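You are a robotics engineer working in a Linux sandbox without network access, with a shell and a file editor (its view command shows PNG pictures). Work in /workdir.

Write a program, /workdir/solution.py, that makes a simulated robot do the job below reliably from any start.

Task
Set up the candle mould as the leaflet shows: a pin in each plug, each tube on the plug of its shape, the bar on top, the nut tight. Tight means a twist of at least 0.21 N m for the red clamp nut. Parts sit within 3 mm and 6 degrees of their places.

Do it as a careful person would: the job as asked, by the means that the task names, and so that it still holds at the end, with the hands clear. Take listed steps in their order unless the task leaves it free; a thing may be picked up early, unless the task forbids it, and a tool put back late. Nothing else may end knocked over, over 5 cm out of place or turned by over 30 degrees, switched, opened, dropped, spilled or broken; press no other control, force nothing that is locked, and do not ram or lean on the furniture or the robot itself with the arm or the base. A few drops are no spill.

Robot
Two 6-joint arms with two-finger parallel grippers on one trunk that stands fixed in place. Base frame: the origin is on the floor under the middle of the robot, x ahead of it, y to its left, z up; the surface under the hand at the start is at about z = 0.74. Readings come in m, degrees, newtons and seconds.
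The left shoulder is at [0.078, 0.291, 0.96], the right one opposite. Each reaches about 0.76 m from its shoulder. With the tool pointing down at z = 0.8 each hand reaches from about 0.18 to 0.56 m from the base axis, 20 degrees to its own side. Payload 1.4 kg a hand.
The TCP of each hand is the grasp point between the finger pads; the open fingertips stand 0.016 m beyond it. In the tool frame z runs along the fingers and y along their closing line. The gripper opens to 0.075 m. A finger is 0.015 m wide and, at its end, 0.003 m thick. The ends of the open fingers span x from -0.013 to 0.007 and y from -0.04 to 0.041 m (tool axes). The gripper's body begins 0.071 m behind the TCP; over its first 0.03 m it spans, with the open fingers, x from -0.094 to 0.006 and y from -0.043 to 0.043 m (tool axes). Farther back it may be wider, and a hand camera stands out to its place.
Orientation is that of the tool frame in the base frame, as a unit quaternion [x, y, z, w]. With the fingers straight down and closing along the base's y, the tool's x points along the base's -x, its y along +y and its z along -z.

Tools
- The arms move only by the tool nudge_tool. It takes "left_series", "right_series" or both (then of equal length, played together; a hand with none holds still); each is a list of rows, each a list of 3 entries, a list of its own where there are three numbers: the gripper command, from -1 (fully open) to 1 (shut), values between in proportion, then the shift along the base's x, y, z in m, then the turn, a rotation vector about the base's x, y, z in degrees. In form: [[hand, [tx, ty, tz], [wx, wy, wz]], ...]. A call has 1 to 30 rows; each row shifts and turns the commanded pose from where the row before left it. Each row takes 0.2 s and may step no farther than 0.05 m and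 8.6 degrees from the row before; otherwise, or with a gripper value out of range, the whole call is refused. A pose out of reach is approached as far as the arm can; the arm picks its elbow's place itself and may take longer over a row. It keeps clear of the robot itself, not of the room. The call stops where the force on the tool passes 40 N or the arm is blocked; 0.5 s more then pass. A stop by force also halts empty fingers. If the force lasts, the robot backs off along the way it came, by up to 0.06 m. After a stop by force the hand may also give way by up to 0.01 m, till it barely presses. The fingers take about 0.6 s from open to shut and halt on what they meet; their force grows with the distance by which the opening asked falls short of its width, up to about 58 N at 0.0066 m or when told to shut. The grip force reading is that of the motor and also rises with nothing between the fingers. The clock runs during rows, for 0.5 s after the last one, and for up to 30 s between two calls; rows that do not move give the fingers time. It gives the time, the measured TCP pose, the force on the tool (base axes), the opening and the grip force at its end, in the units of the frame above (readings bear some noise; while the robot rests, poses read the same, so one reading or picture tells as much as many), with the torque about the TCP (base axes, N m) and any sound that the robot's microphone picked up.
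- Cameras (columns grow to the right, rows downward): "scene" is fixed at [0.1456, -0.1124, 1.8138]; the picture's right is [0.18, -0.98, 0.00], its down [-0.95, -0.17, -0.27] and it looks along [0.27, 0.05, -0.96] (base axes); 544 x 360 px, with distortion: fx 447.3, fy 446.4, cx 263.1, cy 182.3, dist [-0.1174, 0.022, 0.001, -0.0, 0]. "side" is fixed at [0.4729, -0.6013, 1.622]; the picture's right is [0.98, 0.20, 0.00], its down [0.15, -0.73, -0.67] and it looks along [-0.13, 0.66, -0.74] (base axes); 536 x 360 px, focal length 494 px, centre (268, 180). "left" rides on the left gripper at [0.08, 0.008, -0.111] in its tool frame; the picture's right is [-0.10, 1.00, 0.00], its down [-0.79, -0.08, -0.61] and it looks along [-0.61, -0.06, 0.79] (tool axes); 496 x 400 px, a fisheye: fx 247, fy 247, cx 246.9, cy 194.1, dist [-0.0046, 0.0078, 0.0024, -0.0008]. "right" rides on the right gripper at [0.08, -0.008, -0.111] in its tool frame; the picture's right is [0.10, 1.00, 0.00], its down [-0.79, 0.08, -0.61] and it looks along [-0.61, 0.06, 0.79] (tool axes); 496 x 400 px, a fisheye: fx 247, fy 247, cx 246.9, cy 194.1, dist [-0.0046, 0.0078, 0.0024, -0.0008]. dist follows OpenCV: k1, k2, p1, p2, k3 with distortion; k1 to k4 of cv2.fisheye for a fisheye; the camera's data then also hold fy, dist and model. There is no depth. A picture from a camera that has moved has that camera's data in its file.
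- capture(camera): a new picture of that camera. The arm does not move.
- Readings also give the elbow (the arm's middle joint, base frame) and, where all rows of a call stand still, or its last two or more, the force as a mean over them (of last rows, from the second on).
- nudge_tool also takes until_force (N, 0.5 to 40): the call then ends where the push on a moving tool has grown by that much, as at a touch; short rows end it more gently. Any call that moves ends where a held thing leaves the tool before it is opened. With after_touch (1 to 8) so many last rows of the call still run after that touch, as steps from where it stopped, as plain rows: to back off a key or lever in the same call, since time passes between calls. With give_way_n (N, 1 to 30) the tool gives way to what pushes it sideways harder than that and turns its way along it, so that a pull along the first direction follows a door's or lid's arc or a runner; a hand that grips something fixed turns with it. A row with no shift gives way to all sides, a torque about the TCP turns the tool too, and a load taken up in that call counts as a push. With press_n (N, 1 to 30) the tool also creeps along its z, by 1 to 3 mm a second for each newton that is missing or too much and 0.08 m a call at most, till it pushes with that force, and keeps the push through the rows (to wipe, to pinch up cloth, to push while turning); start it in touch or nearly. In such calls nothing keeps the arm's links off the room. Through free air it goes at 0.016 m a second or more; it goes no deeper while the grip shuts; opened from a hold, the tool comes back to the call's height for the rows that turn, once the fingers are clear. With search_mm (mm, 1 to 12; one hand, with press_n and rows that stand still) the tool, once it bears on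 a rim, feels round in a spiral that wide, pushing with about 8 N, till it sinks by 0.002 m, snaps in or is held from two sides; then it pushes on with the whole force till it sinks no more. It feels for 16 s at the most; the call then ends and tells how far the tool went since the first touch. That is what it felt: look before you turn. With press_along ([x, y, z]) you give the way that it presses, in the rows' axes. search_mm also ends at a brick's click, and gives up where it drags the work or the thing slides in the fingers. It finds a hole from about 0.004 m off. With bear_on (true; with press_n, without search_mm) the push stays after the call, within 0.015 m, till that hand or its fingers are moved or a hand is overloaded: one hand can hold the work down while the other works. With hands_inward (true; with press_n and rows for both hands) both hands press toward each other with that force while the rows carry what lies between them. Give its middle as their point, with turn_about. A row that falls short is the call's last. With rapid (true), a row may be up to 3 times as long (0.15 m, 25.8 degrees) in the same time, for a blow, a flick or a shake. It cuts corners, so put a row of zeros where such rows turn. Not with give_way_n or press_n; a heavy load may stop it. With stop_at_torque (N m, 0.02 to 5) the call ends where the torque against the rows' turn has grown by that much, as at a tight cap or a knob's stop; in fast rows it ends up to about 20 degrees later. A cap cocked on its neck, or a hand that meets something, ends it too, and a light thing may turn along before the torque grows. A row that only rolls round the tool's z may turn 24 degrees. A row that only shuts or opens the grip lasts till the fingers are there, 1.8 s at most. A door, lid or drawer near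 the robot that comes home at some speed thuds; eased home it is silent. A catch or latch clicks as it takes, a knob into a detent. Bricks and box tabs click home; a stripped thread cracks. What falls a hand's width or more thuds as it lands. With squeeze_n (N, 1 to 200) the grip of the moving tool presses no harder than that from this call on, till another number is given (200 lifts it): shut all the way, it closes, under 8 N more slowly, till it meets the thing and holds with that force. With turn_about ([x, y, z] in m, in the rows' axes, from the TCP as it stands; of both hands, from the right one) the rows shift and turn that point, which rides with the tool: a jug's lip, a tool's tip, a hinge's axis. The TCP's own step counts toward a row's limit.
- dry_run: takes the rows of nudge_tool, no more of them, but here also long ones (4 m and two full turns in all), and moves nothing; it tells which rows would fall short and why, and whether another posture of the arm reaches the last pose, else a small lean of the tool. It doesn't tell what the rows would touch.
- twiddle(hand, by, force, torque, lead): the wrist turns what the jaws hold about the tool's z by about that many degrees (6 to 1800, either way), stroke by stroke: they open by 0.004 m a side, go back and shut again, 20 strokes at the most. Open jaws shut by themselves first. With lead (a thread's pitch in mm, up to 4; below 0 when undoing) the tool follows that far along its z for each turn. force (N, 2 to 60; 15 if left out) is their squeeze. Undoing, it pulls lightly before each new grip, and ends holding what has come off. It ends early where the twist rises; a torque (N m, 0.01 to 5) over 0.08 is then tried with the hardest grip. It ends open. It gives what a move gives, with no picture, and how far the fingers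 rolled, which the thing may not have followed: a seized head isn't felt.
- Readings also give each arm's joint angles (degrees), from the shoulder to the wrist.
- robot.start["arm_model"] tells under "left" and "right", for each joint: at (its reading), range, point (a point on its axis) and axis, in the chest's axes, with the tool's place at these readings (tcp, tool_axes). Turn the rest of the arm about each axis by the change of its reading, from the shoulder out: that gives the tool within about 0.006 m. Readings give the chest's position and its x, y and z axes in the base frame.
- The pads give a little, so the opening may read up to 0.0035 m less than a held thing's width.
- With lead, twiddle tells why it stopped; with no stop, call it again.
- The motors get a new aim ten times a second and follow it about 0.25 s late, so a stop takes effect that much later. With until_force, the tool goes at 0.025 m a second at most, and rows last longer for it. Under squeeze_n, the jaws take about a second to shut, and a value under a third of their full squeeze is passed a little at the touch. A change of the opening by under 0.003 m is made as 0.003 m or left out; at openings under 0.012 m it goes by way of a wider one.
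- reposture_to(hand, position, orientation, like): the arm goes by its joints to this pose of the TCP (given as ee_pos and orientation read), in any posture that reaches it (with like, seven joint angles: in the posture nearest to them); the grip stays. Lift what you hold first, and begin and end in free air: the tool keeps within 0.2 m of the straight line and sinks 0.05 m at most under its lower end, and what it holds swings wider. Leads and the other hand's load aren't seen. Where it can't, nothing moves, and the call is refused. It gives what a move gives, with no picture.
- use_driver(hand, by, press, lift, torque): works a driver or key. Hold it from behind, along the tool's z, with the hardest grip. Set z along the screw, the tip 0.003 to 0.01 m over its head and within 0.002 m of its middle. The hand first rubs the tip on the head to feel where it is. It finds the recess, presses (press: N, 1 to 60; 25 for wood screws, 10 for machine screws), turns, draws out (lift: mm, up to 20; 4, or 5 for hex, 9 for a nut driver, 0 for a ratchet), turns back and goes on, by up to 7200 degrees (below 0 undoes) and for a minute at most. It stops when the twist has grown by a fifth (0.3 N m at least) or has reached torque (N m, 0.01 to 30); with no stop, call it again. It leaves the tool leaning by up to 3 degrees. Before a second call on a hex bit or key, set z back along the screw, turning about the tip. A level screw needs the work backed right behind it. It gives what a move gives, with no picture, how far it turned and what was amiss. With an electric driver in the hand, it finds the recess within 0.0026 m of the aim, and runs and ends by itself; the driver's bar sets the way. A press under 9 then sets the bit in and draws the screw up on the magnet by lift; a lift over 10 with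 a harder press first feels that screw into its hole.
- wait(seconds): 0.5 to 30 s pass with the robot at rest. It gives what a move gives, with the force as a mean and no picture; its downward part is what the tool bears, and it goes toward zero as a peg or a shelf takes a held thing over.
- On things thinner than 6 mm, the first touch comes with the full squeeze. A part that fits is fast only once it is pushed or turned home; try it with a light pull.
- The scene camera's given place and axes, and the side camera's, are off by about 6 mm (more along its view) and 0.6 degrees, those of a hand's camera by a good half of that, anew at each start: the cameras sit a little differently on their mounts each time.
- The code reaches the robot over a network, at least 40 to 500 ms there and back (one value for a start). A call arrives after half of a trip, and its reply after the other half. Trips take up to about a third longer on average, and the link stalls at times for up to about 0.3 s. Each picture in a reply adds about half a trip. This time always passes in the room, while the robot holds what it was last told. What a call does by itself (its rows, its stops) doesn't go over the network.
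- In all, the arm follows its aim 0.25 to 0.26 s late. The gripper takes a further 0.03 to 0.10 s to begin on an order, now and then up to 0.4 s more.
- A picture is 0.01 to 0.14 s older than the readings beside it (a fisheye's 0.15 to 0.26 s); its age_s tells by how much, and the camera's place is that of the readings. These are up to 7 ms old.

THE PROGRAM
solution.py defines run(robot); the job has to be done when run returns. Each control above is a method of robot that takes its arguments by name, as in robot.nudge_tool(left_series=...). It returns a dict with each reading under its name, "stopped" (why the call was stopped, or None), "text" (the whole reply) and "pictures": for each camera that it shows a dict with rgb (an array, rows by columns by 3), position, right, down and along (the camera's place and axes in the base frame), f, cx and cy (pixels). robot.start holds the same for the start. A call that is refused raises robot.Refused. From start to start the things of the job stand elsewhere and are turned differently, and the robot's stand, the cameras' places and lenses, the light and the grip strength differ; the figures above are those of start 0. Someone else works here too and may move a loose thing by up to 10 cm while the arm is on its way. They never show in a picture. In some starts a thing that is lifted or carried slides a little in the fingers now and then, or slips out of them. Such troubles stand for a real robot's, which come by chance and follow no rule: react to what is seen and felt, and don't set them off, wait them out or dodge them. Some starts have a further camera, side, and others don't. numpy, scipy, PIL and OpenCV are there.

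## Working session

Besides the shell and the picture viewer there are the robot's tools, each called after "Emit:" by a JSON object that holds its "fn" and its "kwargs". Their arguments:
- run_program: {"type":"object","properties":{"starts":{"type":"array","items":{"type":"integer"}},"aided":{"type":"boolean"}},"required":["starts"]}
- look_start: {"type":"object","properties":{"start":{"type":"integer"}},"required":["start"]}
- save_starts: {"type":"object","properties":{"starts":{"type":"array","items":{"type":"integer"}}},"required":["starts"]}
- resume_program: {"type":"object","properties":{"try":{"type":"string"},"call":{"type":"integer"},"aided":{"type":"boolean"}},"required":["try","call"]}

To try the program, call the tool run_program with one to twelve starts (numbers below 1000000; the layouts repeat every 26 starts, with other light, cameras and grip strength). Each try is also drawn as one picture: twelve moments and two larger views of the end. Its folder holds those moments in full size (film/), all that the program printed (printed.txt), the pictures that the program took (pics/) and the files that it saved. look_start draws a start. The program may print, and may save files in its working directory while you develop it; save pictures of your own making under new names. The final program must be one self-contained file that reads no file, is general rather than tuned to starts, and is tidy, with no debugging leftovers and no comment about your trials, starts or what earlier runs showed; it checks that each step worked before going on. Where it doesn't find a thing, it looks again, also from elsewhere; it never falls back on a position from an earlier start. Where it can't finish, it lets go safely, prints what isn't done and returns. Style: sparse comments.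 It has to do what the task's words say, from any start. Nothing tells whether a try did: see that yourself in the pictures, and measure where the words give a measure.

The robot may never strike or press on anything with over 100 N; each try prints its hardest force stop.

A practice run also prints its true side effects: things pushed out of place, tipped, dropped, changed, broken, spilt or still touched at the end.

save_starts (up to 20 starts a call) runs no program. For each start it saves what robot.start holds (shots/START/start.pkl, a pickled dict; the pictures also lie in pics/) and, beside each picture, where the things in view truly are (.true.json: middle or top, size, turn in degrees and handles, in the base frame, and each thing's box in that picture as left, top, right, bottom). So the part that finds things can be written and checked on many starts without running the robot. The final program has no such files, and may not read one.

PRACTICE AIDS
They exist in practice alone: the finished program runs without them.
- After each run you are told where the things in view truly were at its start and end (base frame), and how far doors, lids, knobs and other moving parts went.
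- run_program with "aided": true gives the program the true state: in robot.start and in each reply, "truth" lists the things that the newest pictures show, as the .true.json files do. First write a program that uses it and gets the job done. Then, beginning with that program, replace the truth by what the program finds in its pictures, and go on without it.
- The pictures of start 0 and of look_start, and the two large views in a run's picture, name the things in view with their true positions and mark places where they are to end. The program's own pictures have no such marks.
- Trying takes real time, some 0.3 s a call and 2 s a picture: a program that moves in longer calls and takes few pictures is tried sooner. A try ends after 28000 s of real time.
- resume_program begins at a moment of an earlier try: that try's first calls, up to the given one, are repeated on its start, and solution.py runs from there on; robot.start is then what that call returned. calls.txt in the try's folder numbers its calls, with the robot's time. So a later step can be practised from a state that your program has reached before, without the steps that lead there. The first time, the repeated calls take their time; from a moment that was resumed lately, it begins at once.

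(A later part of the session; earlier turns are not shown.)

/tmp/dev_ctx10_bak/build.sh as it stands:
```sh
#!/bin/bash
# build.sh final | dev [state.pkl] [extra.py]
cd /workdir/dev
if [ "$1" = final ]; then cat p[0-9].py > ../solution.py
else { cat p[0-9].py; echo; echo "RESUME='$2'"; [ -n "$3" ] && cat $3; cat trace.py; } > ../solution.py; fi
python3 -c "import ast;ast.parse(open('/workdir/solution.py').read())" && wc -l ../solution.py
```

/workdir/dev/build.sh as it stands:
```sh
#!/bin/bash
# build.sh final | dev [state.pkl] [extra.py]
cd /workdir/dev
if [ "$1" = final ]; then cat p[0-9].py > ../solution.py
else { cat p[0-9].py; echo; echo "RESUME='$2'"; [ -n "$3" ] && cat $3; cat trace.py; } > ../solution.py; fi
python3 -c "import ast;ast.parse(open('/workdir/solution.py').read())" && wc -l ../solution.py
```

```bash
cd /workdir; sed -n 1,330p dev/p2.py
```

```text
# ---------------------------------------------------------------- what the parts look like

RED = np.array([1.0, -0.6, -0.4])
BRIGHT = np.full(3, 1 / 3)
GREY_ON_MAT = np.array([-1.0, 2.0, -1.0])
ANY = np.zeros(3)


def brightness(c):
    return np.log(c.mean(-1) + 8)


def excess(c, more, less):
    return (c[..., more] - c[..., less]) / (c[..., more] + c[..., less] + 12)


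def redness(c):
    return ramp(excess(c, 0, 1), 0.12, 0.22) * ramp(np.abs(excess(c, 1, 2) - 0.02), 0.24, 0.15)


def blueness(c):
    return ramp(excess(c, 2, 0), 0.12, 0.28)


def greenness(c):
    return ramp(np.minimum(excess(c, 1, 0), excess(c, 1, 2) + 0.06), 0.03, 0.13)


def amberness(c):
    return ramp(excess(c, 1, 2), 0.08, 0.25) * ramp(excess(c, 0, 1), -0.02, 0.04)


def greyness(c):
    return ramp(np.ptp(c, axis=-1) / (c.mean(-1) + 20), 0.36, 0.2)


def warmth(c):
    return excess(c, 1, 2)


def brownness(c):
    return ramp(excess(c, 0, 1), 0.02, 0.05) * ramp(np.abs(warmth(c) - 0.075), 0.1, 0.05)


class Outline:
    """A convex outline: its corners, and points on its sides with their outward normals."""

    def __init__(self, corners, spacing=0.004):
        self.corners = np.array(corners, float)
        points, normals = [], []
        for a, b in zip(self.corners, np.roll(self.corners, -1, 0)):
            n = max(1, int(round(norm(b - a) / spacing)) - 1)
            points += [a + (b - a) * (k + 1) / (n + 1) for k in range(n)]
            normals += [unit((b - a)[::-1] * [1, -1])] * n
        self.points, self.normals = np.array(points), np.array(normals)


def ellipse(a, b=None, n=32):
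    t = np.arange(n) * 2 * np.pi / n
    return Outline(np.c_[a * np.cos(t), (b or a) * np.sin(t)] / np.cos(np.pi / n), 1)


def polygon(n, apothem):
    t = (np.arange(n) + 0.5) * 2 * np.pi / n
    return Outline(np.c_[np.cos(t), np.sin(t)] * apothem / np.cos(np.pi / n))


def rectangle(a, b, spacing=0.006):
    return Outline([(a, b), (-a, b), (-a, -b), (a, -b)], spacing)


def edges(points, along, outward, colour, contrast=20.0, weight=1.0):
    """Rows of point, tangent, outward direction, colour step, usual contrast and weight."""
    rows = np.zeros((len(points), 14))
    rows[:, :3], rows[:, 3:6], rows[:, 6:9] = points, along, outward
    rows[:, 9:12], rows[:, 12], rows[:, 13] = colour, contrast, weight
    return rows


def loop(outline, z, colour, at=(0, 0), **kind):
    N = np.c_[outline.normals, np.zeros(len(outline.normals))]
    return edges(np.c_[outline.points + at, np.full(len(N), z)], np.cross(UP, N), N, colour, **kind)


def facing(outline, eye, at=(0, 0)):
    return ((eye[:2] - outline.points - at) * outline.normals).sum(1)


def flanks(outline, low, high, eye, colour, **kind):
    """The silhouette of a prism's walls, without the end that faces the eye."""
    rows = []
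    near = facing(outline, eye) > 0.03 * norm(eye)
    for z, sign in ((low, -1), (high, 1)):
        if sign * (eye[2] - z) < 0:
            rows.append(loop(outline, z, colour, **kind)[near])
            rows[-1][:, 6:9] = sign * UP
    if near.any():
        across = unit(np.array([-eye[1], eye[0]]))
        sight = outline.corners - eye[:2]
        bearing = sight @ across / norm(sight, axis=1)
        z = np.linspace(low, high, int((high - low) / 0.005) + 3)[1:-1]
        for k, sign in ((bearing.argmax(), 1), (bearing.argmin(), -1)):
            points = np.c_[np.tile(outline.corners[k], (len(z), 1)), z]
            rows.append(edges(points, UP, np.r_[sign * across, 0], colour, **kind))
    return rows


def end_toward(eye, height):
    return [z for z, sign in ((0, -1), (height, 1)) if sign * (eye[2] - z) > 0.1 * norm(eye)]


class Part:
    """A rigid thing whose frame lies in the middle of its foot, z up.

    Its solids are rows of middle (3), half size (3) and the radius of the upright edges. It looks
    alike turns times in a full turn (0: always). It belongs at place in the mould's frame, and
    is brought down to it from rise above; from entry above on, it has to fit to within leeway.
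    After a fall it may have toppled, and may be propped up on something by an angle like prop.
    """
    turns, sides = 1, np.arange(0, 360, 15)
    best_tilt, sweep, squeeze, weight = 15, 0, 200, 0.0
    rise, entry, leeway, skew, peek, stirs = 0.046, 0.016, 0.002, np.pi, 0.0, 0
    in_block, fallen, topples, prop, moves, misses = False, False, False, rad(8), 0, 0
    slides = np.arange(0.004, 0.031, 0.003)

    def __init__(self, name, half, height, radius=0.0):
        self.name, self.half, self.height, self.level = name, np.array(half), height, height
        self.solids = np.array([[0, 0, height / 2, *half, height / 2, radius]])
        self.T = self.place = self.seat = None
        self.lost = True

    @property
    def middle(self):
        return apply(self.T, UP * self.height / 2)

    @property
    def top(self):
        return max(P[:, 2].max() for P in self.shell())

    @property
    def bottom(self):
        return min(P[:, 2].min() for P in self.shell())

    def at(self, T):
        twin = copy.copy(self)
        twin.T = T
        return twin

    def flipped(self):
        return self.at(self.T @ turned_about(UP * self.height / 2, rot(0, np.pi)))

    def resting(self, middle, R, floor=TABLE):
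        """The pose with these axes in which it rests on a floor, with its middle over a point."""
        T = pose(middle, R) @ pose(-UP * self.height / 2)
        return shifted(T, UP * (floor - self.at(T).bottom))

    def sprawls(self, middle, yaw):
        """The ways in which it may lie after a fall: flat, propped up at either end, or rolled over."""
        ways = [rot(1, self.topples * np.pi / 2 + k * self.prop) for k in (0, -1, 1)]
        if self.topples and self.turns:
            ways += [ways[0] @ rot(2, k * np.pi / 2 / self.turns) for k in (1, 2, 3)]
        return [self.resting(middle, rot(2, yaw) @ R) for R in ways]

    def blur(self, T):
        """The covariance of a rough pose T of the loose part."""
        if self.fallen:
            return hinged(spread((3.5, 3.5, 2), 6), T[:3, 2] * self.height / 2)
        return spread((3, 3, 1), (0.3, 0.3, 4))

    def aliases(self, T):
        """Other poses of the loose part that may have been mistaken for T."""
        if not self.fallen:
            return []
        poses = [T] + self.sprawls(self.at(T).middle, np.arctan2(T[1, 2], T[0, 2])) * self.topples
        return [shifted(T, rot(2, way)[0] * 0.007) for T in poses for way in rad([0, 120, 240])]

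    def width(self, side):
        return 2 * self.half[1]

    def play(self):
        """The covariance of its pose when it sits in its place."""
        return spread(1, (0.5, 0.5, 2))

    def pinches(self, tilt):
        """Where to grip, as a height on the part, the point of the tool that goes there, and a cost."""
        return [(0.0015 + 0.006 * np.cos(tilt) + 0.006 * abs(np.sin(tilt)), (-0.001, 0, 0.01), 0)]

    def balls(self):
        r = self.half.min() if self.height > 0.02 else self.height
        x, z = (np.linspace(a, b, int((b - a) / max(r, 0.006)) + 2) for a, b in (
            (r - self.half[0], self.half[0] - r), (r / 2, max(r / 2, self.height - r / 2))))
        return np.array([(a, 0, b, r) for a in np.unique(x) for b in np.unique(z)])

    def distance(self, P):
        """How far points lie outside the part."""
        P, nearest = apply(inv(self.T), P), np.inf
        for s in self.solids:
            d = np.abs(P - s[:3]) - s[3:6] + (s[6], s[6], 0)
            side = np.hypot(np.maximum(d[..., 0], 0), np.maximum(d[..., 1], 0)) - s[6]
            nearest = np.minimum(nearest, np.hypot(np.maximum(side, 0), np.maximum(d[..., 2], 0))
                                 + np.minimum(np.maximum(side, d[..., 2]), 0))
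        return nearest

    def shell(self):
        """Points round each solid, for its shadow in a picture."""
        t = np.arange(16) * np.pi / 8 + 0.01
        ring = np.c_[np.cos(t), np.sin(t)]
        for s in self.solids:
            xy = s[:2] + np.sign(ring) * (s[3:5] - s[6]) + ring * s[6]
            yield apply(self.T, np.vstack([np.c_[xy, np.full(16, s[2] + k * s[5])] for k in (-1, 1)]))


class Base(Part):
    sure = 0.6
    PLATE, PLUG_TOP, POST_TOP, HOLE_DEPTH = 0.0198, 0.0358, 0.112, 0.016
    SEATS = (0.1, 0.044, -0.044, -0.1)
    PLUGS = (ellipse(0.019), polygon(4, 0.0171), ellipse(0.0142, 0.0225), polygon(6, 0.0175))
    RIM, HOLE, POST = rectangle(0.1343, 0.0398, 0.008), ellipse(0.0035, n=10), ellipse(0.004, n=16)

    def __init__(self):
        super().__init__('base', (0.135, 0.04), self.PLATE)
        plugs = [[x, 0, 0.028, 0.02, 0.021, 0.008, 0.012] for x in self.SEATS]
        self.solids = np.vstack([self.solids, plugs, [0, 0, 0.056, 0.004, 0.004, 0.056, 0.004]])
        self.covered, self.post_foot = [False] * 4, self.PLATE
        self.level = self.PLUG_TOP

    def edges(self, eye):
        near = facing(self.RIM, eye)
        rows = [loop(self.RIM, self.PLATE, GREY_ON_MAT, contrast=14, weight=0.4)[near < 0],
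                loop(self.RIM, self.PLATE, BRIGHT, contrast=14, weight=0.4)[near > 0.02],
                loop(self.RIM, 0.0038, -BRIGHT, contrast=14, weight=0.3)[near > 0.06]]
        for x, plug, covered in zip(self.SEATS, self.PLUGS, self.covered):
            if not covered:
                slope = facing(plug, eye, (x, 0)) / (eye[2] - self.PLUG_TOP)
                side = loop(plug, np.nan, RED, (x, 0), contrast=25)
                side[:, 2] = np.where(slope > 0, self.PLATE, self.PLUG_TOP + np.where(slope > -0.85, -0.0017, 0.0003))
                side[:, :3] -= 0.00165 * side[:, 6:9] * (slope <= -0.85)[:, None]
                rows += [side, loop(self.HOLE, self.PLUG_TOP, (-0.7, -0.2, -0.1), (x, 0), weight=0.6)]
        return np.vstack(rows + flanks(self.POST, self.post_foot, self.POST_TOP - 0.005, eye, ANY, weight=0.5)[-2:])

    def gains(self, view):
        """The colour gains that make the grey plate look grey."""
        spots = [(x, y, self.PLATE) for x in (-0.125, -0.072, -0.015, 0.015, 0.072, 0.125) for y in (-0.033, 0.033)]
        uv = view.project(apply(self.T, spots))
        colours = sample(view.image, uv[view.shows(uv)] if view.shows(uv).any() else uv) + 1
        return np.clip(np.median(colours.mean(1, keepdims=True) / colours, 0), 0.85, 1.18)

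    def likeness(self, plan):
        inner = np.vstack([plug.points[::3] - 0.005 * plug.normals[::3] + (x, 0)
                           for x, plug in zip(self.SEATS, self.PLUGS)])
        between = [(x, y) for x in (-0.072, 0, 0.072) for y in (-0.03, 0.03)]
        return plan.mean(redness, inner) * (1 - plan.mean(redness, between))


class Pin(Part):
    turns, best_tilt, weight, sure, topples, prop = 0, 25, 0.15, 0.6, True, rad(15)
    SIDE, tint, slides = ellipse(0.002, n=12), staticmethod(greyness), ()

    def __init__(self):
        super().__init__('pin', (0.002, 0.002), 0.09, 0.002)
        self.sunk, self.in_block = 0.0, True

    def play(self):
        return hinged(spread(0.3, (2, 2, 0.1)), UP * 0.009)

    def pinches(self, tilt):
        tips = [(-0.002, 0, 0.0135), (0.001, 0, 0.0135), (0.0035, 0, 0.014)] * self.fallen
        return [(height, point, cost + 300 * (point[2] - 0.005))
                for height, cost in ((0.055, 0), (0.07, 0.5)) for point in [(-0.002, 0, 0.005)] + tips]

    def edges(self, eye):
        rows = flanks(self.SIDE, self.sunk + 0.002, self.height - 0.002, eye, ANY, contrast=16)[-2:]
        across = unit(np.cross(UP, eye))
        for z, out in ((0.0006, -UP), (self.height - 0.0006, UP))[self.sunk > 0:]:
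            rows.append(edges([z * UP], across, out, ANY, contrast=12, weight=2))
            rows += [edges([z * UP - 0.0015 * out + 0.0013 * side], 0.4 * side - out, side + out, ANY, 14)
                     for side in (-across, across)]
        return np.vstack(rows)


class Tube(Part):
    weight, rise, stirs, topples, prop = 1.15, 0.105, 1, True, rad(30)
    WALL = 0.0032

    def __init__(self, name, shape, half, radius, turns, sides, tint, sure):
        super().__init__(name + ' tube', half, 0.07, radius)
        self.outer, self.inner, self.turns, self.tint = shape(0), shape(self.WALL), turns, tint
        self.sides, self.sure = np.arange(90, 450, sides), sure

    def width(self, side):
        return np.ptp(self.outer.corners @ (-np.sin(side), np.cos(side)))

    def pinches(self, tilt):
        deep, shallow = (-0.002, 0, 0.005), (-0.003, 0, 0.011)
        if lean_of(self.T) > rad(40):
            return [(height, (-0.002, 0, depth), 40 * (height - 0.035) + 500 * (depth - 0.004))
                    for height in (0.035, 0.044, 0.052) for depth in (0.004, 0.008)]
        return [(0.045, deep, 0), (0.052, deep, 0.2), (0.06, deep, 0.8), (0.059, shallow, 2), (0.063, shallow, 4)]

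    def edges(self, eye):
        rows = flanks(self.outer, 0, self.height, eye, ANY, contrast=16, weight=0.7)
        for z in end_toward(eye, self.height):
            near, open_view = facing(self.outer, eye) > 0, ramp(abs(unit(eye - z * UP)[2]), 0.05, 0.7)
            rim = ANY if self.fallen else BRIGHT
            rows += [loop(self.inner, z, -rim, weight=open_view), loop(self.outer, z, rim, weight=open_view)[near],
                     loop(self.outer, z, ANY, weight=0.7)[~near]]
        return np.vstack(rows)

    def likeness(self, plan):
        P, N = self.outer.points[::2], self.outer.normals[::2]
        rim = P - N * self.WALL / 2
        ridge = (0.75 * plan.step(brightness, rim, P - 0.007 * N, 0.3)
                 + 0.25 * plan.step(brightness, rim, P + 0.004 * N, 0.15))
        return ridge * (0.2 + 0.8 * plan.mean(self.tint, np.vstack([rim, rim, P - 0.005 * N])))


class Bar(Part):
    turns, sides, best_tilt, weight, sure = 2, np.array([0, 180]), -5, 1.45, 0.66
    entry, leeway, skew, peek, stirs = 0.022, 0.001, rad(0.7), 0.023, 3
    FACE = rectangle(0.128, 0.009)
    HOLES = [(x, ellipse(0.00365 if x else 0.0046, n=12)) for x in Base.SEATS + (0,)]

    def __init__(self):
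        super().__init__('bar', (0.128, 0.009), 0.01)

    def aliases(self, T):
        return [T @ pose((x, 0, 0)) for x in np.arange(-0.104, 0.105, 0.008)]
```

```bash
cd /workdir; cat dev/trace.py; cat dev/ng1.py; ls runs | grep 038; cat runs/038_start134/printed.txt; tail -30 runs/038_start134/calls.txt; cat runs/038_start135/printed.txt; tail -30 runs/038_start135/calls.txt
```

```text
# ======== dev harness
import pickle as _pk, traceback as _tb, os as _os, time as _time, io as _io, types as _ty
np.set_printoptions(precision=1,suppress=True,linewidth=220)
U=np.repeat([1e3,57.3],3)
KIT=('wick pin','mould tube','wick bar','clamp nut','mould base')
class Rec:
    def __init__(s,robot):
        s._r=robot; s.start=robot.start; s.Refused=robot.Refused; s.log=[('start',{},robot.start)]; s.n=0; s.t=0; s.fits=[]; s.known={}; s.job=None
    def __getattr__(s,n):
        if n.startswith('_'): raise AttributeError(n)
        f=getattr(s._r,n)
        def g(**k):
            r=f(**k); s.n+=1; s.t=r.get('time',s.t)
            c=dict(r); c['pictures']={a:dict(p,rgb=cv2.imencode('.png',p['rgb'])[1]) for a,p in r.get('pictures',{}).items()}
            s.log.append((n,k,c))
            _watch(r.get('truth',[]))
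            if 'left the tool' in str(r.get('stopped')): P('! slip',[(t['name'][:9],t['centre'],t['tilt']) for t in r.get('truth',[]) for h in s.job.hands if h.load and h.load.name.split()[0] in t['name'] and norm(h.T[:2,3]-t['centre'][:2])<.09],'hand',s.job.active.T[:3,3]*1e3)
            if r.get('stopped') or 'out of reach' in r.get('text',''): P('STOP',r.get('stopped') or [l for l in r['text'].split('\n') if 'out of reach' in l][0][:150])
            for l in r.get('text','').split('\n'):
                if 'sound' in l or 'hear' in l: P('SOUND',l[:150])
            return r
        return g
    def __getstate__(s): return {}
def _watch(truth):
    """reports things that moved while not in a hand"""
    held=[h.load.name.split()[0] for h in R.job.hands if h.load] if R.job else []
    for t in truth:
        if t['name']!='wick pin' and any(w in t['name'] for w in KIT):
            old=R.known.get(t['name']); mine=any(w in t['name'] for w in held)
            if old and not mine and not old[2] and (norm(np.subtract(old[0],t['centre']))>0.004 or abs(old[1]['tilt']-t['tilt'])>5): P('! moved',t['name'],old[0],'->',t['centre'],old[1]['yaw'],t['yaw'],'tilt',t['tilt'])
            R.known[t['name']]=(t['centre'],t,mine)
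R=None
_F=open('trace.txt','w')
def P(*a):
    print('[%d %.0fs]'%(R.n,R.t),*a,file=_F,flush=True)
    if str(a[0]).startswith(('DONE','!')): print(('[%d %.0fs] '%(R.n,R.t)+' '.join(map(str,a)))[:260])
def _wrap(cls,name,after):
    if not hasattr(cls,name): return
    f=getattr(cls,name)
    def g(s,*a,**k):
        r=f(s,*a,**k)
        try: after(s,r,*a,**k)
        except Exception as e: P('(harness)',name,repr(e))
        return r
    g.__name__=name; setattr(cls,name,g)
_search=search; _Fit=Fit; _depth=[0]
def _shot(view,part,T,txt):
    try:
        uv=view.project(apply(T,visible_edges(view,part,T)[:,:3])); R.fits.append((R.n,getattr(part,'name','fingers'),uv.astype(np.float32),txt))
    except Exception: pass
def search(view,part,prior,*a,**k):
    _depth[0]+=1; f=_search(view,part,prior,*a,**k); _depth[0]-=1
    if not _depth[0]: _logfit(view,part,prior,f)
    return f
def _logfit(view,part,prior,f):
    n=getattr(part,'name','fingers'); _shot(view,part,f.T,'%s %.2f'%(n[:6],f.quality)); P('    fit',n,'q %.2f sup %.0f'%(f.quality,f.support),offset(f.T,prior)*U)
_scan=scan
def scan(view,part,prior,*a,**k):
    _depth[0]+=1; f=_scan(view,part,prior,*a,**k); _depth[0]-=1; _logfit(view,part,prior,f); return f
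class Fit(_Fit):
    def __init__(s,view,part,prior,*a,**k):
        _Fit.__init__(s,view,part,prior,*a,**k)
        if not _depth[0]: _logfit(view,part,prior,s)
def _truth():
    for n,k,r in R.log[::-1]:
        if 'truth' in r: return r['truth']
    return []
def _truerel(job,part,goal,near):
    """true middle of the part relative to its goal, in the mould's axes"""
    th=_truth(); b=[t for t in th if 'mould base' in t['name']] or [R.known['candle mould base'][1]]
    c=[t for t in th if part.name.split()[0] in t['name'] and 'block' not in t['name']]
    if not c: return None
    t=min(c,key=lambda t:norm(np.subtract(t['centre'],near))); y=rad(b[0]['yaw'])
    y+=np.pi*(np.cos(y-yaw_of(job.base.T))<0)
    d=apply(inv(flat(*b[0]['centre'][:2],y)),np.array(t['centre']))-apply(goal,UP*part.height/2)
    return d*1e3,t['yaw']-b[0]['yaw'],t['tilt']
def _rel(job,g):
    h=g.hand; return offset(inv(job.base.T)@h.T@h.hold,g.goal)*U
def _aftercheck(s,r,g,*a,**k):
    h=g.hand; p=h.load; m=apply(h.T@h.hold,UP*p.height/2); est=(apply(inv(s.base.T),m)-apply(g.goal,UP*p.height/2))*1e3
    t=_truerel(s,p,g.goal,m) if R.known else None
    P(' check',_rel(s,g),'gap %.1f'%(h.gap*1e3),'hold',offset(h.hold@pose(apply(g.G,g.pinch)),inv(g.G)@pose(apply(g.G,g.pinch)))*U,*(('err',est-t[0],t[1:]) if t else ()))
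def _bt(s,g): return ('true',_truerel(s,s.bar,g.goal,apply(g.hand.T@g.hand.hold,UP*.005)),_pins(s)) if R.known and g.hand.load is s.bar else ()
def _F3(h): return h.reply[h.side+'_ft_force']
_wrap(Hand,'line',lambda s,r,T,*a,**k:P('   line',r,offset(s.T,T)*U))
_wrap(Hand,'set_gap',lambda s,r,g,**k:P('  gap %.1f -> %.1f force %s'%(g*1e3,s.gap*1e3,s.reply[s.side+'_grip_force'])))
_wrap(Hand,'calibrate',lambda s,r,*a:P('  cal',r,np.degrees(s.errors[:6])))
_wrap(Cell,'approach',lambda s,g,part,*a:P('grasp',part.name,'cost %.1f'%g.cost,g.hand.side,'tilt %.0f'%np.degrees(np.arctan2(norm(g.G[:2,2]),-g.G[2,2])),'pinch',apply(g.G,g.pinch)*1e3,'rough' if a[1:] and a[1] else ''))
_wrap(Cell,'check',_aftercheck)
_wrap(Cell,'travel',lambda s,r,h,q,*a:P('  travel',h.side,offset(h.T,h.tool(q))*U))
_wrap(Cell,'push',lambda s,r,g,h,*a,**k:P(' push to %.1f'%(h*1e3),_rel(s,g),'F',_F3(g.hand),*_bt(s,g)))
_wrap(Job,'turn',lambda s,r,g,h,*a,**k:P(' turn at %.1f'%(h*1e3),_rel(s,g),'F',_F3(g.hand),'Tz',g.hand.twist,*_bt(s,g)))
_wrap(Job,'leave',lambda s,r,p,*a:P('left',offset(p.seat,p.place)*U,*([_truerel(s,p,p.place,p.middle)] if R.known else ())))
def _pins(s):
    o=[]
    for p in sorted(s.pins,key=lambda p:p.place[0,3]):
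        t=_truerel(s,p,p.place,p.middle) if R.known else None
        o.append('%s/%d'%((2*t[0][:2]).round(),t[2]) if t else '')
    return ' | '.join(o)
_wrap(Cell,'put_down',lambda s,r,g:P('! staged','lying' if lean_of(g.goal)>.2 else ''))
_wrap(Cell,'find',lambda s,r,p:P('! found',p.name,p.middle*1e3,'lean %.0f'%np.degrees(lean_of(p.T))))
_init=Trouble.__init__
def _tinit(s,*a): _init(s,*a); P('! trouble',*a)
Trouble.__init__=_tinit
def _verdict(job):
    R.capture(camera='scene')
    if R.known: P('DONE',' '.join('%s %s'%(p.name[:3],'?' if t is None else '%.1f/%d/%d'%(norm(t[0]),t[1]%(360//p.turns) if p.turns else 0,t[2])) for p in job.order for t in [_truerel(job,p,p.place,apply(job.base.T@p.place,UP*p.height/2))]))
    else: P('DONE')
_run=globals().get('run')
def _save(job,i): _pk.dump(dict(step=i,n=R.n,job=_dump(job.__dict__)),open('state%d.pkl'%i,'wb'))
def run(robot):
    global R
    R=Rec(robot); first=0
    R.log[0]=('start',{},dict(robot.start,pictures={a:dict(p,rgb=cv2.imencode('.png',p['rgb'])[1]) for a,p in robot.start.get('pictures',{}).items()}))
    try:
        if RESUME:
            ds=[_pk.load(open(f,'rb')) for f in RESUME.split(',')]
            d=min(ds,key=lambda d:sum(norm(h.q-h.chain.read(robot.start)) for h in _load(d['job'])['hands']))
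            first,R.n=d['step'],d['n']; job=Job.__new__(Job); job.__dict__=_load(d['job'])
        else: job=Job(R)
        R.job=job
        for i,(_,f,*a) in enumerate(job.steps()):
            if i<first: continue
            P('==== step',i,'set_'+a[0].name.split()[-1] if f.__name__=='set_part' else f.__name__,[getattr(x,'name',x) for x in a]); _save(job,i)
            try: job.attempt(f,*a)
            except Trouble as e:
                P('! GIVE UP',e); job.give_up(); break
        _verdict(job)
    except Exception:
        P('! '+_tb.format_exc()[-250:].replace('\n',' | ')); P(_tb.format_exc())
        for c in ('scene',R.job.active.side if R.job and R.job.active else 'scene'): R.capture(camera=c)
    finally:
        _pk.dump((R.log,R.fits),open('log.pkl','wb'))
def _dump(o):
    class Pk(_pk.Pickler):
        def persistent_id(s,x):
            if x is R: return 'R'
            if isinstance(x,(type,_ty.FunctionType)) and globals().get(x.__name__) is x: return x.__name__
    b=_io.BytesIO(); Pk(b).dump(o); return b.getvalue()
def _load(b):
    class Un(_pk.Unpickler):
        def persistent_load(s,n): return globals().get(n) or type(n,(),{})
    return Un(_io.BytesIO(b)).load()
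from lib import *
for run in ('033_start30','033_start29','033_start46'):
    job=state(f'/workdir/runs/{run}/state10.pkl')
    bar,nut=job.bar,job.nut
    print(run,'bar est above place mm',(offset(inv(job.base.T)@bar.T,bar.place)[:3]*1e3).round(1),end=' costs:')
    for dz in (0,1,2,2.5,3,3.5,4):
        bar.T=shifted(job.base.T@bar.place,UP*dz*1e-3)
        print(' %g:%.1f'%(dz,job.choose(nut,job.base.T@nut.place,job.things(nut)).cost),end='')
    print()
038_start128
038_start129
038_start130
038_start131
038_start132
038_start133
038_start134
038_start135
038_start136
038_start137
038_start138
038_start139
Trying again, as the hexagonal tube slipped out of the fingers.
Trying again, as the bar is not between the fingers.
Trying again, as there is no grasp for the nut.
Trying again, as there is no grasp for the nut.
Trying again, as there is no grasp for the nut.
Trying again, as there is no grasp for the nut.
Trying again, as there is no grasp for the nut.
Trying again, as there is no grasp for the nut.
Not done: starting the nut and what comes after it, as there is no grasp for the nut.
418 873.4 s nudge_tool
419 876.0 s nudge_tool
420 878.1 s nudge_tool
421 878.2 s capture
422 883.3 s nudge_tool
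423 883.4 s capture
424 886.5 s nudge_tool
425 888.9 s nudge_tool
426 889.0 s capture
427 891.5 s nudge_tool
428 893.3 s nudge_tool
429 895.2 s nudge_tool
430 897.0 s nudge_tool
431 899.6 s nudge_tool
432 906.3 s nudge_tool
433 908.9 s nudge_tool
434 911.1 s nudge_tool
435 912.6 s nudge_tool
436 913.9 s nudge_tool
437 916.9 s nudge_tool
438 917.0 s capture
439 917.4 s capture
440 917.9 s capture
441 918.4 s capture
442 918.9 s capture
443 919.4 s capture
444 920.1 s capture
445 920.6 s capture
446 927.6 s nudge_tool
447 929.7 s nudge_tool
Trying again, as there is no grasp for the nut.
Trying again, as there is no grasp for the nut.
Trying again, as there is no grasp for the nut.
Trying again, as there is no grasp for the nut.
Trying again, as there is no grasp for the nut.
Trying again, as there is no grasp for the nut.
Not done: starting the nut and what comes after it, as there is no grasp for the nut.
247 488.9 s nudge_tool
248 490.9 s nudge_tool
249 491.0 s capture
250 494.7 s nudge_tool
251 494.7 s capture
252 497.6 s nudge_tool
253 499.8 s nudge_tool
254 499.8 s capture
255 502.3 s nudge_tool
256 504.9 s nudge_tool
257 511.5 s nudge_tool
258 518.1 s nudge_tool
259 520.7 s nudge_tool
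260 523.2 s nudge_tool
261 529.9 s nudge_tool
262 531.3 s nudge_tool
263 532.5 s nudge_tool
264 535.5 s nudge_tool
265 535.5 s capture
266 535.8 s capture
267 538.0 s nudge_tool
268 538.0 s capture
269 539.8 s nudge_tool
270 539.9 s capture
271 540.4 s capture
272 540.8 s capture
273 541.3 s capture
274 541.8 s capture
275 548.8 s nudge_tool
276 551.0 s nudge_tool
```

```bash
cd /workdir; sed -n 330,601p dev/p2.py; cd dev; cat p[0-9].py | diff - final_b.py && echo same; ./build.sh dev ""
```

```text
    def edges(self, eye):
        z = self.height if eye[2] > 0 else 0
        return np.vstack([loop(self.FACE, z, BRIGHT, weight=0.7)]
                         + [loop(hole, z, -BRIGHT, (x, 0)) for x, hole in self.HOLES])

    def likeness(self, plan):
        xs = np.array([-0.12, -0.085, -0.06, -0.022, 0.022, 0.06, 0.085, 0.12])
        face = np.array([(x, y) for x in xs for y in (-0.005, 0.005)])
        holes = np.array([(x, 0) for x, _ in self.HOLES])
        return (plan.step(brightness, face, face * (1, 2.8), 0.25) * plan.mean(greyness, face[::2])
                * (0.4 + 0.6 * plan.step(brightness, holes + (0.009, 0), holes, 0.2)))


class Nut(Part):
    turns, best_tilt, sweep, squeeze, weight, sure = 0, 10, 6, 30, 0.4, 0.68
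    rise, entry, leeway = 0.04, 0.012, 0.0015
    PITCH, THREAD_START, FIRMNESS = 0.00125, 0.0075, 0.8
    SIDE, BORE, BOSS = ellipse(0.0155, n=28), ellipse(0.004, n=10), 0.004

    def __init__(self):
        super().__init__('nut', (0.016, 0.016), 0.015, 0.016)
        self.twist = 0.0

    def pinches(self, tilt):
        above = 0.0025 if self.seat is None else 0.0045
        return [(above + 0.006 * np.cos(tilt) + 0.006 * abs(np.sin(tilt)), (-0.001, 0, 0.01), 0)]

    def edges(self, eye):
        rows = flanks(self.SIDE, self.BOSS, self.height, eye, ANY, contrast=16)
        for z in end_toward(eye, self.height):
            near = facing(self.SIDE, eye) > 0
            rows += [loop(self.SIDE, z, ANY)[~near], loop(self.BORE, z, (-1, 0, 0)),
                     loop(self.SIDE, z, (0.8, 0.1, 0.1), weight=0.5)[near]]
        return np.vstack(rows)

    def likeness(self, plan):
        N = self.SIDE.normals[::2]
        return (plan.mean(redness, 0.011 * N) * ramp(plan.mean(redness, 0.022 * N), 0.9, 0.15)
                * (0.1 + 0.9 * plan.step(brightness, 0.009 * N[::2], 0 * N[::2], 0.7)))


class Footprint:
    """What a toppled tube or pin covers in a plan view."""
    turns = 2

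    def __init__(self, part):
        self.tint, self.level, self.half = part.tint, part.half[0], np.array([part.height / 2, part.half[1]])
        side = rectangle(*self.half, 0.008)
        self.inner = side.points - min(0.005, self.half[1]) * side.normals
        self.outer, self.sides = side.points + 0.005 * side.normals, side.normals[:, 1]

    def likeness(self, plan):
        steps = [plan.differ(brightness, self.inner[k], self.outer[k], 0.25)
                 + plan.differ(warmth, self.inner[k], self.outer[k], 0.1) for k in (self.sides >= 0, self.sides <= 0)]
        return plan.mean(self.tint, np.vstack([self.inner, 0.4 * self.inner])) * np.minimum(*steps) / 2


class Crown:
    """What shows of the mould from close above: the rims of its tubes, the post and the bar."""
    name, POST_FACE = 'crown', ellipse(0.00315, n=12)

    def __init__(self, parts):
        self.tubes = [part for part in parts if isinstance(part, Tube) and part.seat is not None]
        self.bar = next((part for part in parts if isinstance(part, Bar) and part.seat is not None), None)

    def edges(self, eye):
        foot = Base.PLATE + (0.08 if self.bar else 0.07)
        rows = flanks(Base.POST, foot, Base.POST_TOP - 0.001, eye, ANY, weight=1)[-2:]
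        rows.append(loop(self.POST_FACE, Base.POST_TOP, BRIGHT, contrast=50, weight=2))
        for part in self.tubes + [self.bar] * bool(self.bar):
            own = part.edges(apply(inv(part.seat), eye))
            own = own[own[:, 2] > part.height - 1e-4]
            own[:, :3], own[:, 13] = apply(part.seat, own[:, :3]), 0.3 * own[:, 13]
            own[:, 3:9] = (own[:, 3:9].reshape(-1, 3) @ part.seat[:3, :3].T).reshape(-1, 6)
            rows.append(own)
        return np.vstack(rows)


class Block(Part):
    turns, sure = 2, 0.62
    FACE = rectangle(0.075, 0.025)
    HOLES, HOLE_FLOOR = (-0.054, -0.018, 0.018, 0.054), 0.008

    def __init__(self):
        super().__init__('pin block', (0.075, 0.025), 0.026)

    def edges(self, eye):
        return np.vstack(flanks(self.FACE, 0, self.height, eye, ANY, contrast=14, weight=0.6)
                         + [loop(self.FACE, self.height, ANY, contrast=14)])

    def likeness(self, plan):
        P, N = self.FACE.points[::2], self.FACE.normals[::2]
        inner, outer, ends = P - 0.004 * N, P + 0.005 * N, np.abs(N[:, 0]) > 0.5
        return (np.minimum(*(plan.differ(warmth, inner[k], outer[k], 0.07) for k in (ends, ~ends)))
                * plan.mean(brownness, inner))


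class Leaflet(Part):
    """A sheet that leans back; its frame lies in the middle of its lower edge, y to the front."""
    LEAN, LENGTH = rad(29), 0.297

    def __init__(self):
        super().__init__('leaflet', (0.21, 0.003), self.LENGTH)
        self.solids[0, [1, 4]] = -0.04, 0.043

    def edges(self, eye):
        x, z = np.linspace(-0.2, 0.2, 30), np.linspace(0.01, 0.29, 15)
        rows = [edges(np.c_[x, 0 * x, 0 * x + h], (1, 0, 0), k * UP, BRIGHT, weight=w)
                for h, k, w in ((0, -1, 1), (self.LENGTH, 1, 0.5))]
        return np.vstack(rows + [edges(np.c_[0 * z + 0.21 * k, 0 * z, z], UP, (k, 0, 0), (0, 0.3, 0.7))
                                 for k in (-1, 1)])


def make_tubes():
    return [Tube('round', lambda d: ellipse(0.0231 - d), (0.023, 0.023), 0.023, 0, 15, greyness, 0.62),
            Tube('square', lambda d: polygon(4, 0.021 - d), (0.021, 0.021), 0, 4, 90, blueness, 0.47),
            Tube('oval', lambda d: ellipse(0.0182 - d, 0.0265 - d), (0.018, 0.0265), 0.018, 2, 90, amberness, 0.45),
            Tube('hexagonal', lambda d: polygon(6, 0.0214 - d), (0.0215, 0.0245), 0.019, 6, 60, greenness, 0.47)]


# ---------------------------------------------------------------- finding parts in pictures

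class Plan:
    """Scores a pattern of points at every place of a plan view, for one yaw at a time."""

    def __init__(self, view, z, middle, half, size):
        self.cell, self.pad = 0.0016, int(size / 0.0016) + 2
        self.colours, valid, grid = view.plan(z, middle, half + self.pad * self.cell, self.cell)
        self.valid, self.layers, self.turn = valid.astype(np.float32), {}, np.eye(2)
        self.grid = self.at(grid, (0, 0))

    def at(self, layer, point):
        i, j = self.pad + np.round(self.turn @ point / self.cell).astype(int)
        n = len(layer) - 2 * self.pad
        return layer[i:i + n, j:j + n]

    def layer(self, feature):
        if feature not in self.layers:
            self.layers[feature] = feature(self.colours).astype(np.float32)
        return self.layers[feature]

    def average(self, value, *points):
        total = count = 0
        for group in zip(*points):
            seen = self.at(self.valid, group[0]) * self.at(self.valid, group[-1])
            total, count = total + seen * value(*group), count + seen
        return total / np.maximum(count, 0.7 * len(points[0]))

    def mean(self, feature, points):
        return self.average(lambda p: self.at(self.layer(feature), p), points)

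    def step(self, feature, high, low, full):
        F = self.layer(feature)
        return self.average(lambda a, b: np.clip((self.at(F, a) - self.at(F, b)) / full, 0, 1), high, low)

    def differ(self, feature, first, second, full):
        F = self.layer(feature)
        return self.average(lambda a, b: np.minimum(np.abs(self.at(F, a) - self.at(F, b)) / full, 1), first, second)


def detect(view, part, middle, half, allowed=None, count=4):
    """The likeliest upright poses of a part on the table, as (score, pose), best first."""
    size = norm(part.half)
    plan = Plan(view, TABLE + part.level, middle, half, size + 0.012)
    span = 2 * np.pi / part.turns if part.turns else 1e-3
    best = np.zeros(plan.grid.shape[:2], np.float32)
    yaws = best.copy()
    for yaw in np.arange(0, span, 0.005 / size):
        plan.turn = rot(2, yaw)[:2, :2]
        score = part.likeness(plan)
        yaws[score > best], best = yaw, np.maximum(best, score)
    if allowed is not None:
        best *= allowed(plan.grid)
    best = cv2.GaussianBlur(best, (0, 0), 0.6) * 0.3 + best * 0.7
    found = []
    for _ in range(count):
        k = np.unravel_index(best.argmax(), best.shape)
        found.append((float(best[k]), flat(*plan.grid[k][:2], yaws[k])))
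        best[norm(plan.grid - plan.grid[k], axis=-1) < 0.025] = 0
    return found


def edge_geometry(view, rows, T):
    P = apply(T, rows[:, :3])
    uv = view.project(P)
    along, outward = (view.project(P + 1e-4 * rows[:, k:k + 3] @ T[:3, :3].T) - uv for k in (3, 6))
    normal = unit(along[:, ::-1] * (1, -1))
    return P, uv, normal * np.sign((outward * normal).sum(1))[:, None]


def edge_strength(step, colour):
    """How strongly colour steps (..., rows, 3) agree with what each row expects."""
    return np.where(colour.any(-1), (step * colour).sum(-1), norm(step, axis=-1) / 1.7)


def match_edges(view, rows, uv, normal, reach):
    """The nearest strong edge along each normal: its distance in pixels and a weight."""
    s = np.arange(-reach - 1.5, reach + 1.51, 0.5)
    tangent = normal[:, ::-1] * (1, -1)
    line = uv + s[:, None, None] * normal
    colours = sum(sample(view.image, line + k * tangent) for k in (-1, 0, 1)) / 3
    e, s = edge_strength(colours[:-2] - colours[2:], rows[:, 9:12]), s[1:-1]
    peaks = np.where((e[1:-1] >= e[:-2]) & (e[1:-1] >= e[2:]), e[1:-1], 0)
    peaks = np.sqrt(np.maximum(peaks, 0)) * np.exp(-0.5 * (s[1:-1, None] / reach) ** 2)
    k, i = peaks.argmax(0) + 1, np.arange(len(uv))
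    a, b, c = e[k - 1, i], e[k, i], e[k + 1, i]
    distance = s[k] + 0.5 * np.clip(0.5 * (a - c) / np.minimum(a - 2 * b + c, -1e-6), -1, 1)
    light = np.clip(colours.mean((0, 2)) / 110, 0.5, 1)
    return distance, ramp(b / rows[:, 12] / light, 0.2, 1) * (peaks.max(0) > 0)


def visible_edges(view, part, T):
    rows = part.edges(apply(inv(T), view.eye))
    return rows[view.shows(view.project(apply(T, rows[:, :3])))]


class Fit:
    """A pose refined on a part's edges under a Gaussian prior, and how well it agrees."""

    def __init__(self, view, part, prior, cov, start=None, reaches=(4, 3, 2, 1.5, 1.5)):
        T, firmness = prior if start is None else start, np.linalg.inv(cov)
        self.T, self.cov, self.quality, self.support, self.merit = T, cov, 0.0, 0.0, -np.inf
        for reach in reaches:
            rows = visible_edges(view, part, T)
            if len(rows) < 8:
                return
            P, uv, normal = edge_geometry(view, rows, T)
            distance, strength = match_edges(view, rows, uv, normal, reach)
            moved = view.project(apply(nudged(T, 1e-6 * np.eye(6)), rows[:, :3]))
            J = ((moved - uv) * normal).sum(-1).T / 1e-6
            d, drift = np.zeros(6), offset(T, prior)
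            for _ in range(4):
                agree = strength / (1 + ((distance - J @ d) / max(0.9, reach / 1.6)) ** 2) ** 2
                w = agree * rows[:, 13] / 0.6 ** 2
                info = J.T @ (J * w[:, None])
                d = np.linalg.solve(info + firmness, J.T @ (w * distance) - firmness @ drift)
            T = nudged(T, d)
        self.T, self.cov = T, np.linalg.inv(info + firmness)
        self.support = agree @ rows[:, 13]
        self.quality = self.support / rows[:, 13].sum()
        self.merit = self.support - 0.45 * rows[:, 13].sum() - 0.1 * (drift + d) @ firmness @ (drift + d)


def search(view, part, prior, cov, tries=3000, keep=4):
    """Like Fit, but first scans the prior's whole spread for the part's outline."""
    rows = part.edges(apply(inv(prior), view.eye))
    rows = rows[::len(rows) // 120 + 1]
    _, uv, normal = edge_geometry(view, rows, prior)
    random, root = np.random.default_rng(0), np.linalg.cholesky(cov)
    sweep = view.project(apply(nudged(prior, root.T), rows[:, :3])) - uv
    blur = np.clip(norm(sweep, axis=(0, 2)).mean() / 5, 1, 5)
    z, jitter = 1.3 * random.standard_normal((tries, 6)), 0.4
    z[0] = 0
    for width in np.geomspace(blur, 1, 4):
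        image = cv2.GaussianBlur(view.image, (0, 0), 0.7 * width)
        uv = view.project(apply(nudged(prior, z @ root.T), rows[:, :3]))
        step = sample(image, uv - width * normal) - sample(image, uv + width * normal)
        agree = np.clip(edge_strength(step, rows[:, 9:12]) / (2.5 * rows[:, 12]), 0, 1)
        score = np.where(view.shows(uv), agree, 0.2) @ rows[:, 13] / rows[:, 13].sum()
        elite = z[np.argsort(0.002 * (z * z).sum(1) - score)[:tries // 40]]
        z = np.vstack([elite, np.repeat(elite, 15, 0) + jitter * random.standard_normal((15 * len(elite), 6))])
        jitter *= 0.5
    starts = [prior] + list(nudged(prior, elite[:3 * keep:3] @ root.T))
    return max((Fit(view, part, prior, cov, T) for T in starts), key=lambda fit: fit.support)


def scan(view, part, prior, cov, others):
    """A search at the prior, or at one of the other poses where that fits clearly better."""
    usual = search(view, part, prior, cov, 600, 2)
    other = max((search(view, part, T, cov, 300, 1) for T in others), key=lambda fit: fit.merit, default=usual)
    return other if other.merit > usual.merit + 1 + 0.04 * usual.support else usual
same
2082 ../solution.py
```

Emit:
{"fn": "run_program", "kwargs": {"starts": [134,135], "aided": true}}

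```text
start 134: the program ran to its end; ended at 1482 s after 669 calls; force stops 0; side effects: none; picture: runs/039_start134/film.png
truly, at the start (base frame, m): wick pin middle [0.376, -0.024, 0.793], turned -145.0 degrees; wick pin middle [0.397, -0.053, 0.793], turned -145.0 degrees; wick pin middle [0.418, -0.083, 0.793], turned -145.0 degrees; wick pin middle [0.438, -0.112, 0.793], turned -145.0 degrees; round mould tube middle [0.397, 0.075, 0.775], turned 152.0 degrees; square mould tube middle [0.769, 0.144, 0.775], turned 98.0 degrees; oval mould tube middle [0.537, -0.127, 0.775], turned -49.0 degrees; hexagonal mould tube middle [0.742, 0.239, 0.775], turned 11.0 degrees; wick bar middle [0.567, 0.135, 0.745], turned -131.0 degrees; red clamp nut middle [0.596, -0.068, 0.747], turned -112.0 degrees; leaflet middle [0.22, -0.644, 0.873], turned -135.0 degrees; amber ring tile middle [0.252, -0.414, 0.754], turned -135.0 degrees; vermilion ring tile middle [0.2, -0.362, 0.754], turned -139.0 degrees; blue ring tile middle [0.314, -0.352, 0.754], turned -139.0 degrees; lime ring tile middle [0.262, -0.3, 0.754], turned -135.0 degrees; magenta ring tile middle [0.147, -0.31, 0.754], turned -143.0 degrees
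truly, at the end (base frame, m): wick pin middle [0.655, 0.117, 0.805], turned -122.0 degrees; wick pin middle [0.614, 0.076, 0.805], turned -119.0 degrees; wick pin middle [0.551, 0.014, 0.805], turned -121.0 degrees; wick pin middle [0.512, -0.023, 0.805], turned -135.0 degrees; round mould tube middle [0.653, 0.116, 0.795], turned 93.0 degrees; square mould tube middle [0.614, 0.077, 0.795], turned 45.0 degrees; oval mould tube middle [0.551, 0.015, 0.795], turned 45.0 degrees; hexagonal mould tube middle [0.512, -0.024, 0.795], turned 45.0 degrees; wick bar middle [0.583, 0.046, 0.835], turned -135.0 degrees; red clamp nut middle [0.582, 0.046, 0.847], turned -100.0 degrees; leaflet middle [0.22, -0.644, 0.873], turned -135.0 degrees; amber ring tile middle [0.252, -0.414, 0.754], turned -135.0 degrees; vermilion ring tile middle [0.2, -0.362, 0.754], turned -139.0 degrees; blue ring tile middle [0.314, -0.352, 0.754], turned -139.0 degrees; lime ring tile middle [0.262, -0.3, 0.754], turned -135.0 degrees; magenta ring tile middle [0.147, -0.31, 0.754], turned -143.0 degrees
[57 138s] ! staged 
[80 190s] ! staged 
[99 230s] ! moved square mould tube [0.769, 0.144, 0.775] -> [0.773, 0.144, 0.775] 98.0 84.0 tilt 1
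[110 253s] ! staged 
[341 714s] ! trouble the bar is not between the fingers
Trying again, as the bar is not between the fingers.
[364 769s] ! slip [('wick bar', [0.529, 0.157, 0.745], 0)] hand [537.4 140.9 803.6]
[364 769s] ! trouble the left arm was stopped on its way
Trying again, as the left arm was stopped on its way.
[370 782s] ! found bar [534.8 140.3 744.9] lean 1
[385 815s] ! trouble the bar is not between the fingers
Trying again, as the bar is not between the fingers.
[401 845s] ! trouble the bar is not between the fingers
Trying again, as the bar is not between the fingers.
[434 922s] ! staged 
[669 1482s] DONE pin 2.3/0/2 pin 1.4/0/1 pin 0.9/0/1 pin 1.9/0/2 squ 0.9/0/0 ova 0.3/0/0 rou 0.8/0/0 hex 1.0/0/0 bar 1.0/0/0 nut 0.3/0/0

start 135: the program ran to its end; ended at 909 s after 418 calls; force stops 0; side effects: none; picture: runs/039_start135/film.png
truly, at the start (base frame, m): wick pin middle [0.408, -0.15, 0.793], turned -96.0 degrees; wick pin middle [0.444, -0.153, 0.793], turned -96.0 degrees; wick pin middle [0.479, -0.157, 0.793], turned -96.0 degrees; wick pin middle [0.515, -0.16, 0.793], turned -96.0 degrees; round mould tube middle [0.525, 0.236, 0.775], turned 152.0 degrees; square mould tube middle [0.573, 0.317, 0.775], turned 62.0 degrees; oval mould tube middle [0.355, 0.279, 0.775], turned -74.0 degrees; hexagonal mould tube middle [0.443, 0.245, 0.775], turned -5.0 degrees; wick bar middle [0.327, 0.081, 0.745], turned 81.0 degrees; red clamp nut middle [0.571, -0.272, 0.747], turned 48.0 degrees; orange ring tile middle [0.349, -0.427, 0.754], turned -82.0 degrees; indigo ring tile middle [0.349, -0.515, 0.754], turned -82.0 degrees; green ring tile middle [0.349, -0.339, 0.754], turned -98.0 degrees; yellow ring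 tile middle [0.423, -0.427, 0.754], turned -98.0 degrees; magenta ring tile middle [0.423, -0.515, 0.754], turned -98.0 degrees; teal ring tile middle [0.423, -0.339, 0.754], turned -86.0 degrees
truly, at the end (base frame, m): wick pin middle [0.481, -0.055, 0.805], turned -60.0 degrees; wick pin middle [0.479, 0.002, 0.805], turned -60.0 degrees; wick pin middle [0.479, 0.089, 0.805], turned -89.0 degrees; wick pin middle [0.479, 0.146, 0.805], turned -78.0 degrees; round mould tube middle [0.48, 0.145, 0.795], turned 77.0 degrees; square mould tube middle [0.48, 0.089, 0.795], turned 0.0 degrees; oval mould tube middle [0.481, 0.001, 0.795], turned -90.0 degrees; hexagonal mould tube middle [0.48, -0.055, 0.795], turned -30.0 degrees; wick bar middle [0.48, 0.046, 0.835], turned 90.0 degrees; red clamp nut middle [0.48, 0.045, 0.847], turned 86.0 degrees; indigo ring tile middle [0.349, -0.515, 0.754], turned -82.0 degrees; orange ring tile middle [0.349, -0.427, 0.754], turned -82.0 degrees; green ring tile middle [0.349, -0.339, 0.754], turned -98.0 degrees; magenta ring tile middle [0.423, -0.515, 0.754], turned -98.0 degrees; yellow ring tile middle [0.423, -0.427, 0.754], turned -98.0 degrees; teal ring tile middle [0.423, -0.339, 0.754], turned -86.0 degrees
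[259 529s] ! moved red clamp nut [0.571, -0.272, 0.747] -> [0.504, -0.232, 0.747] 48.0 49.0 tilt 0
[418 909s] DONE pin 1.0/0/2 pin 1.4/0/1 pin 1.0/0/2 pin 1.4/0/2 squ 0.2/0/0 ova 1.0/0/0 rou 0.2/0/0 hex 0.2/0/0 bar 1.0/0/0 nut 0.3/0/0
```

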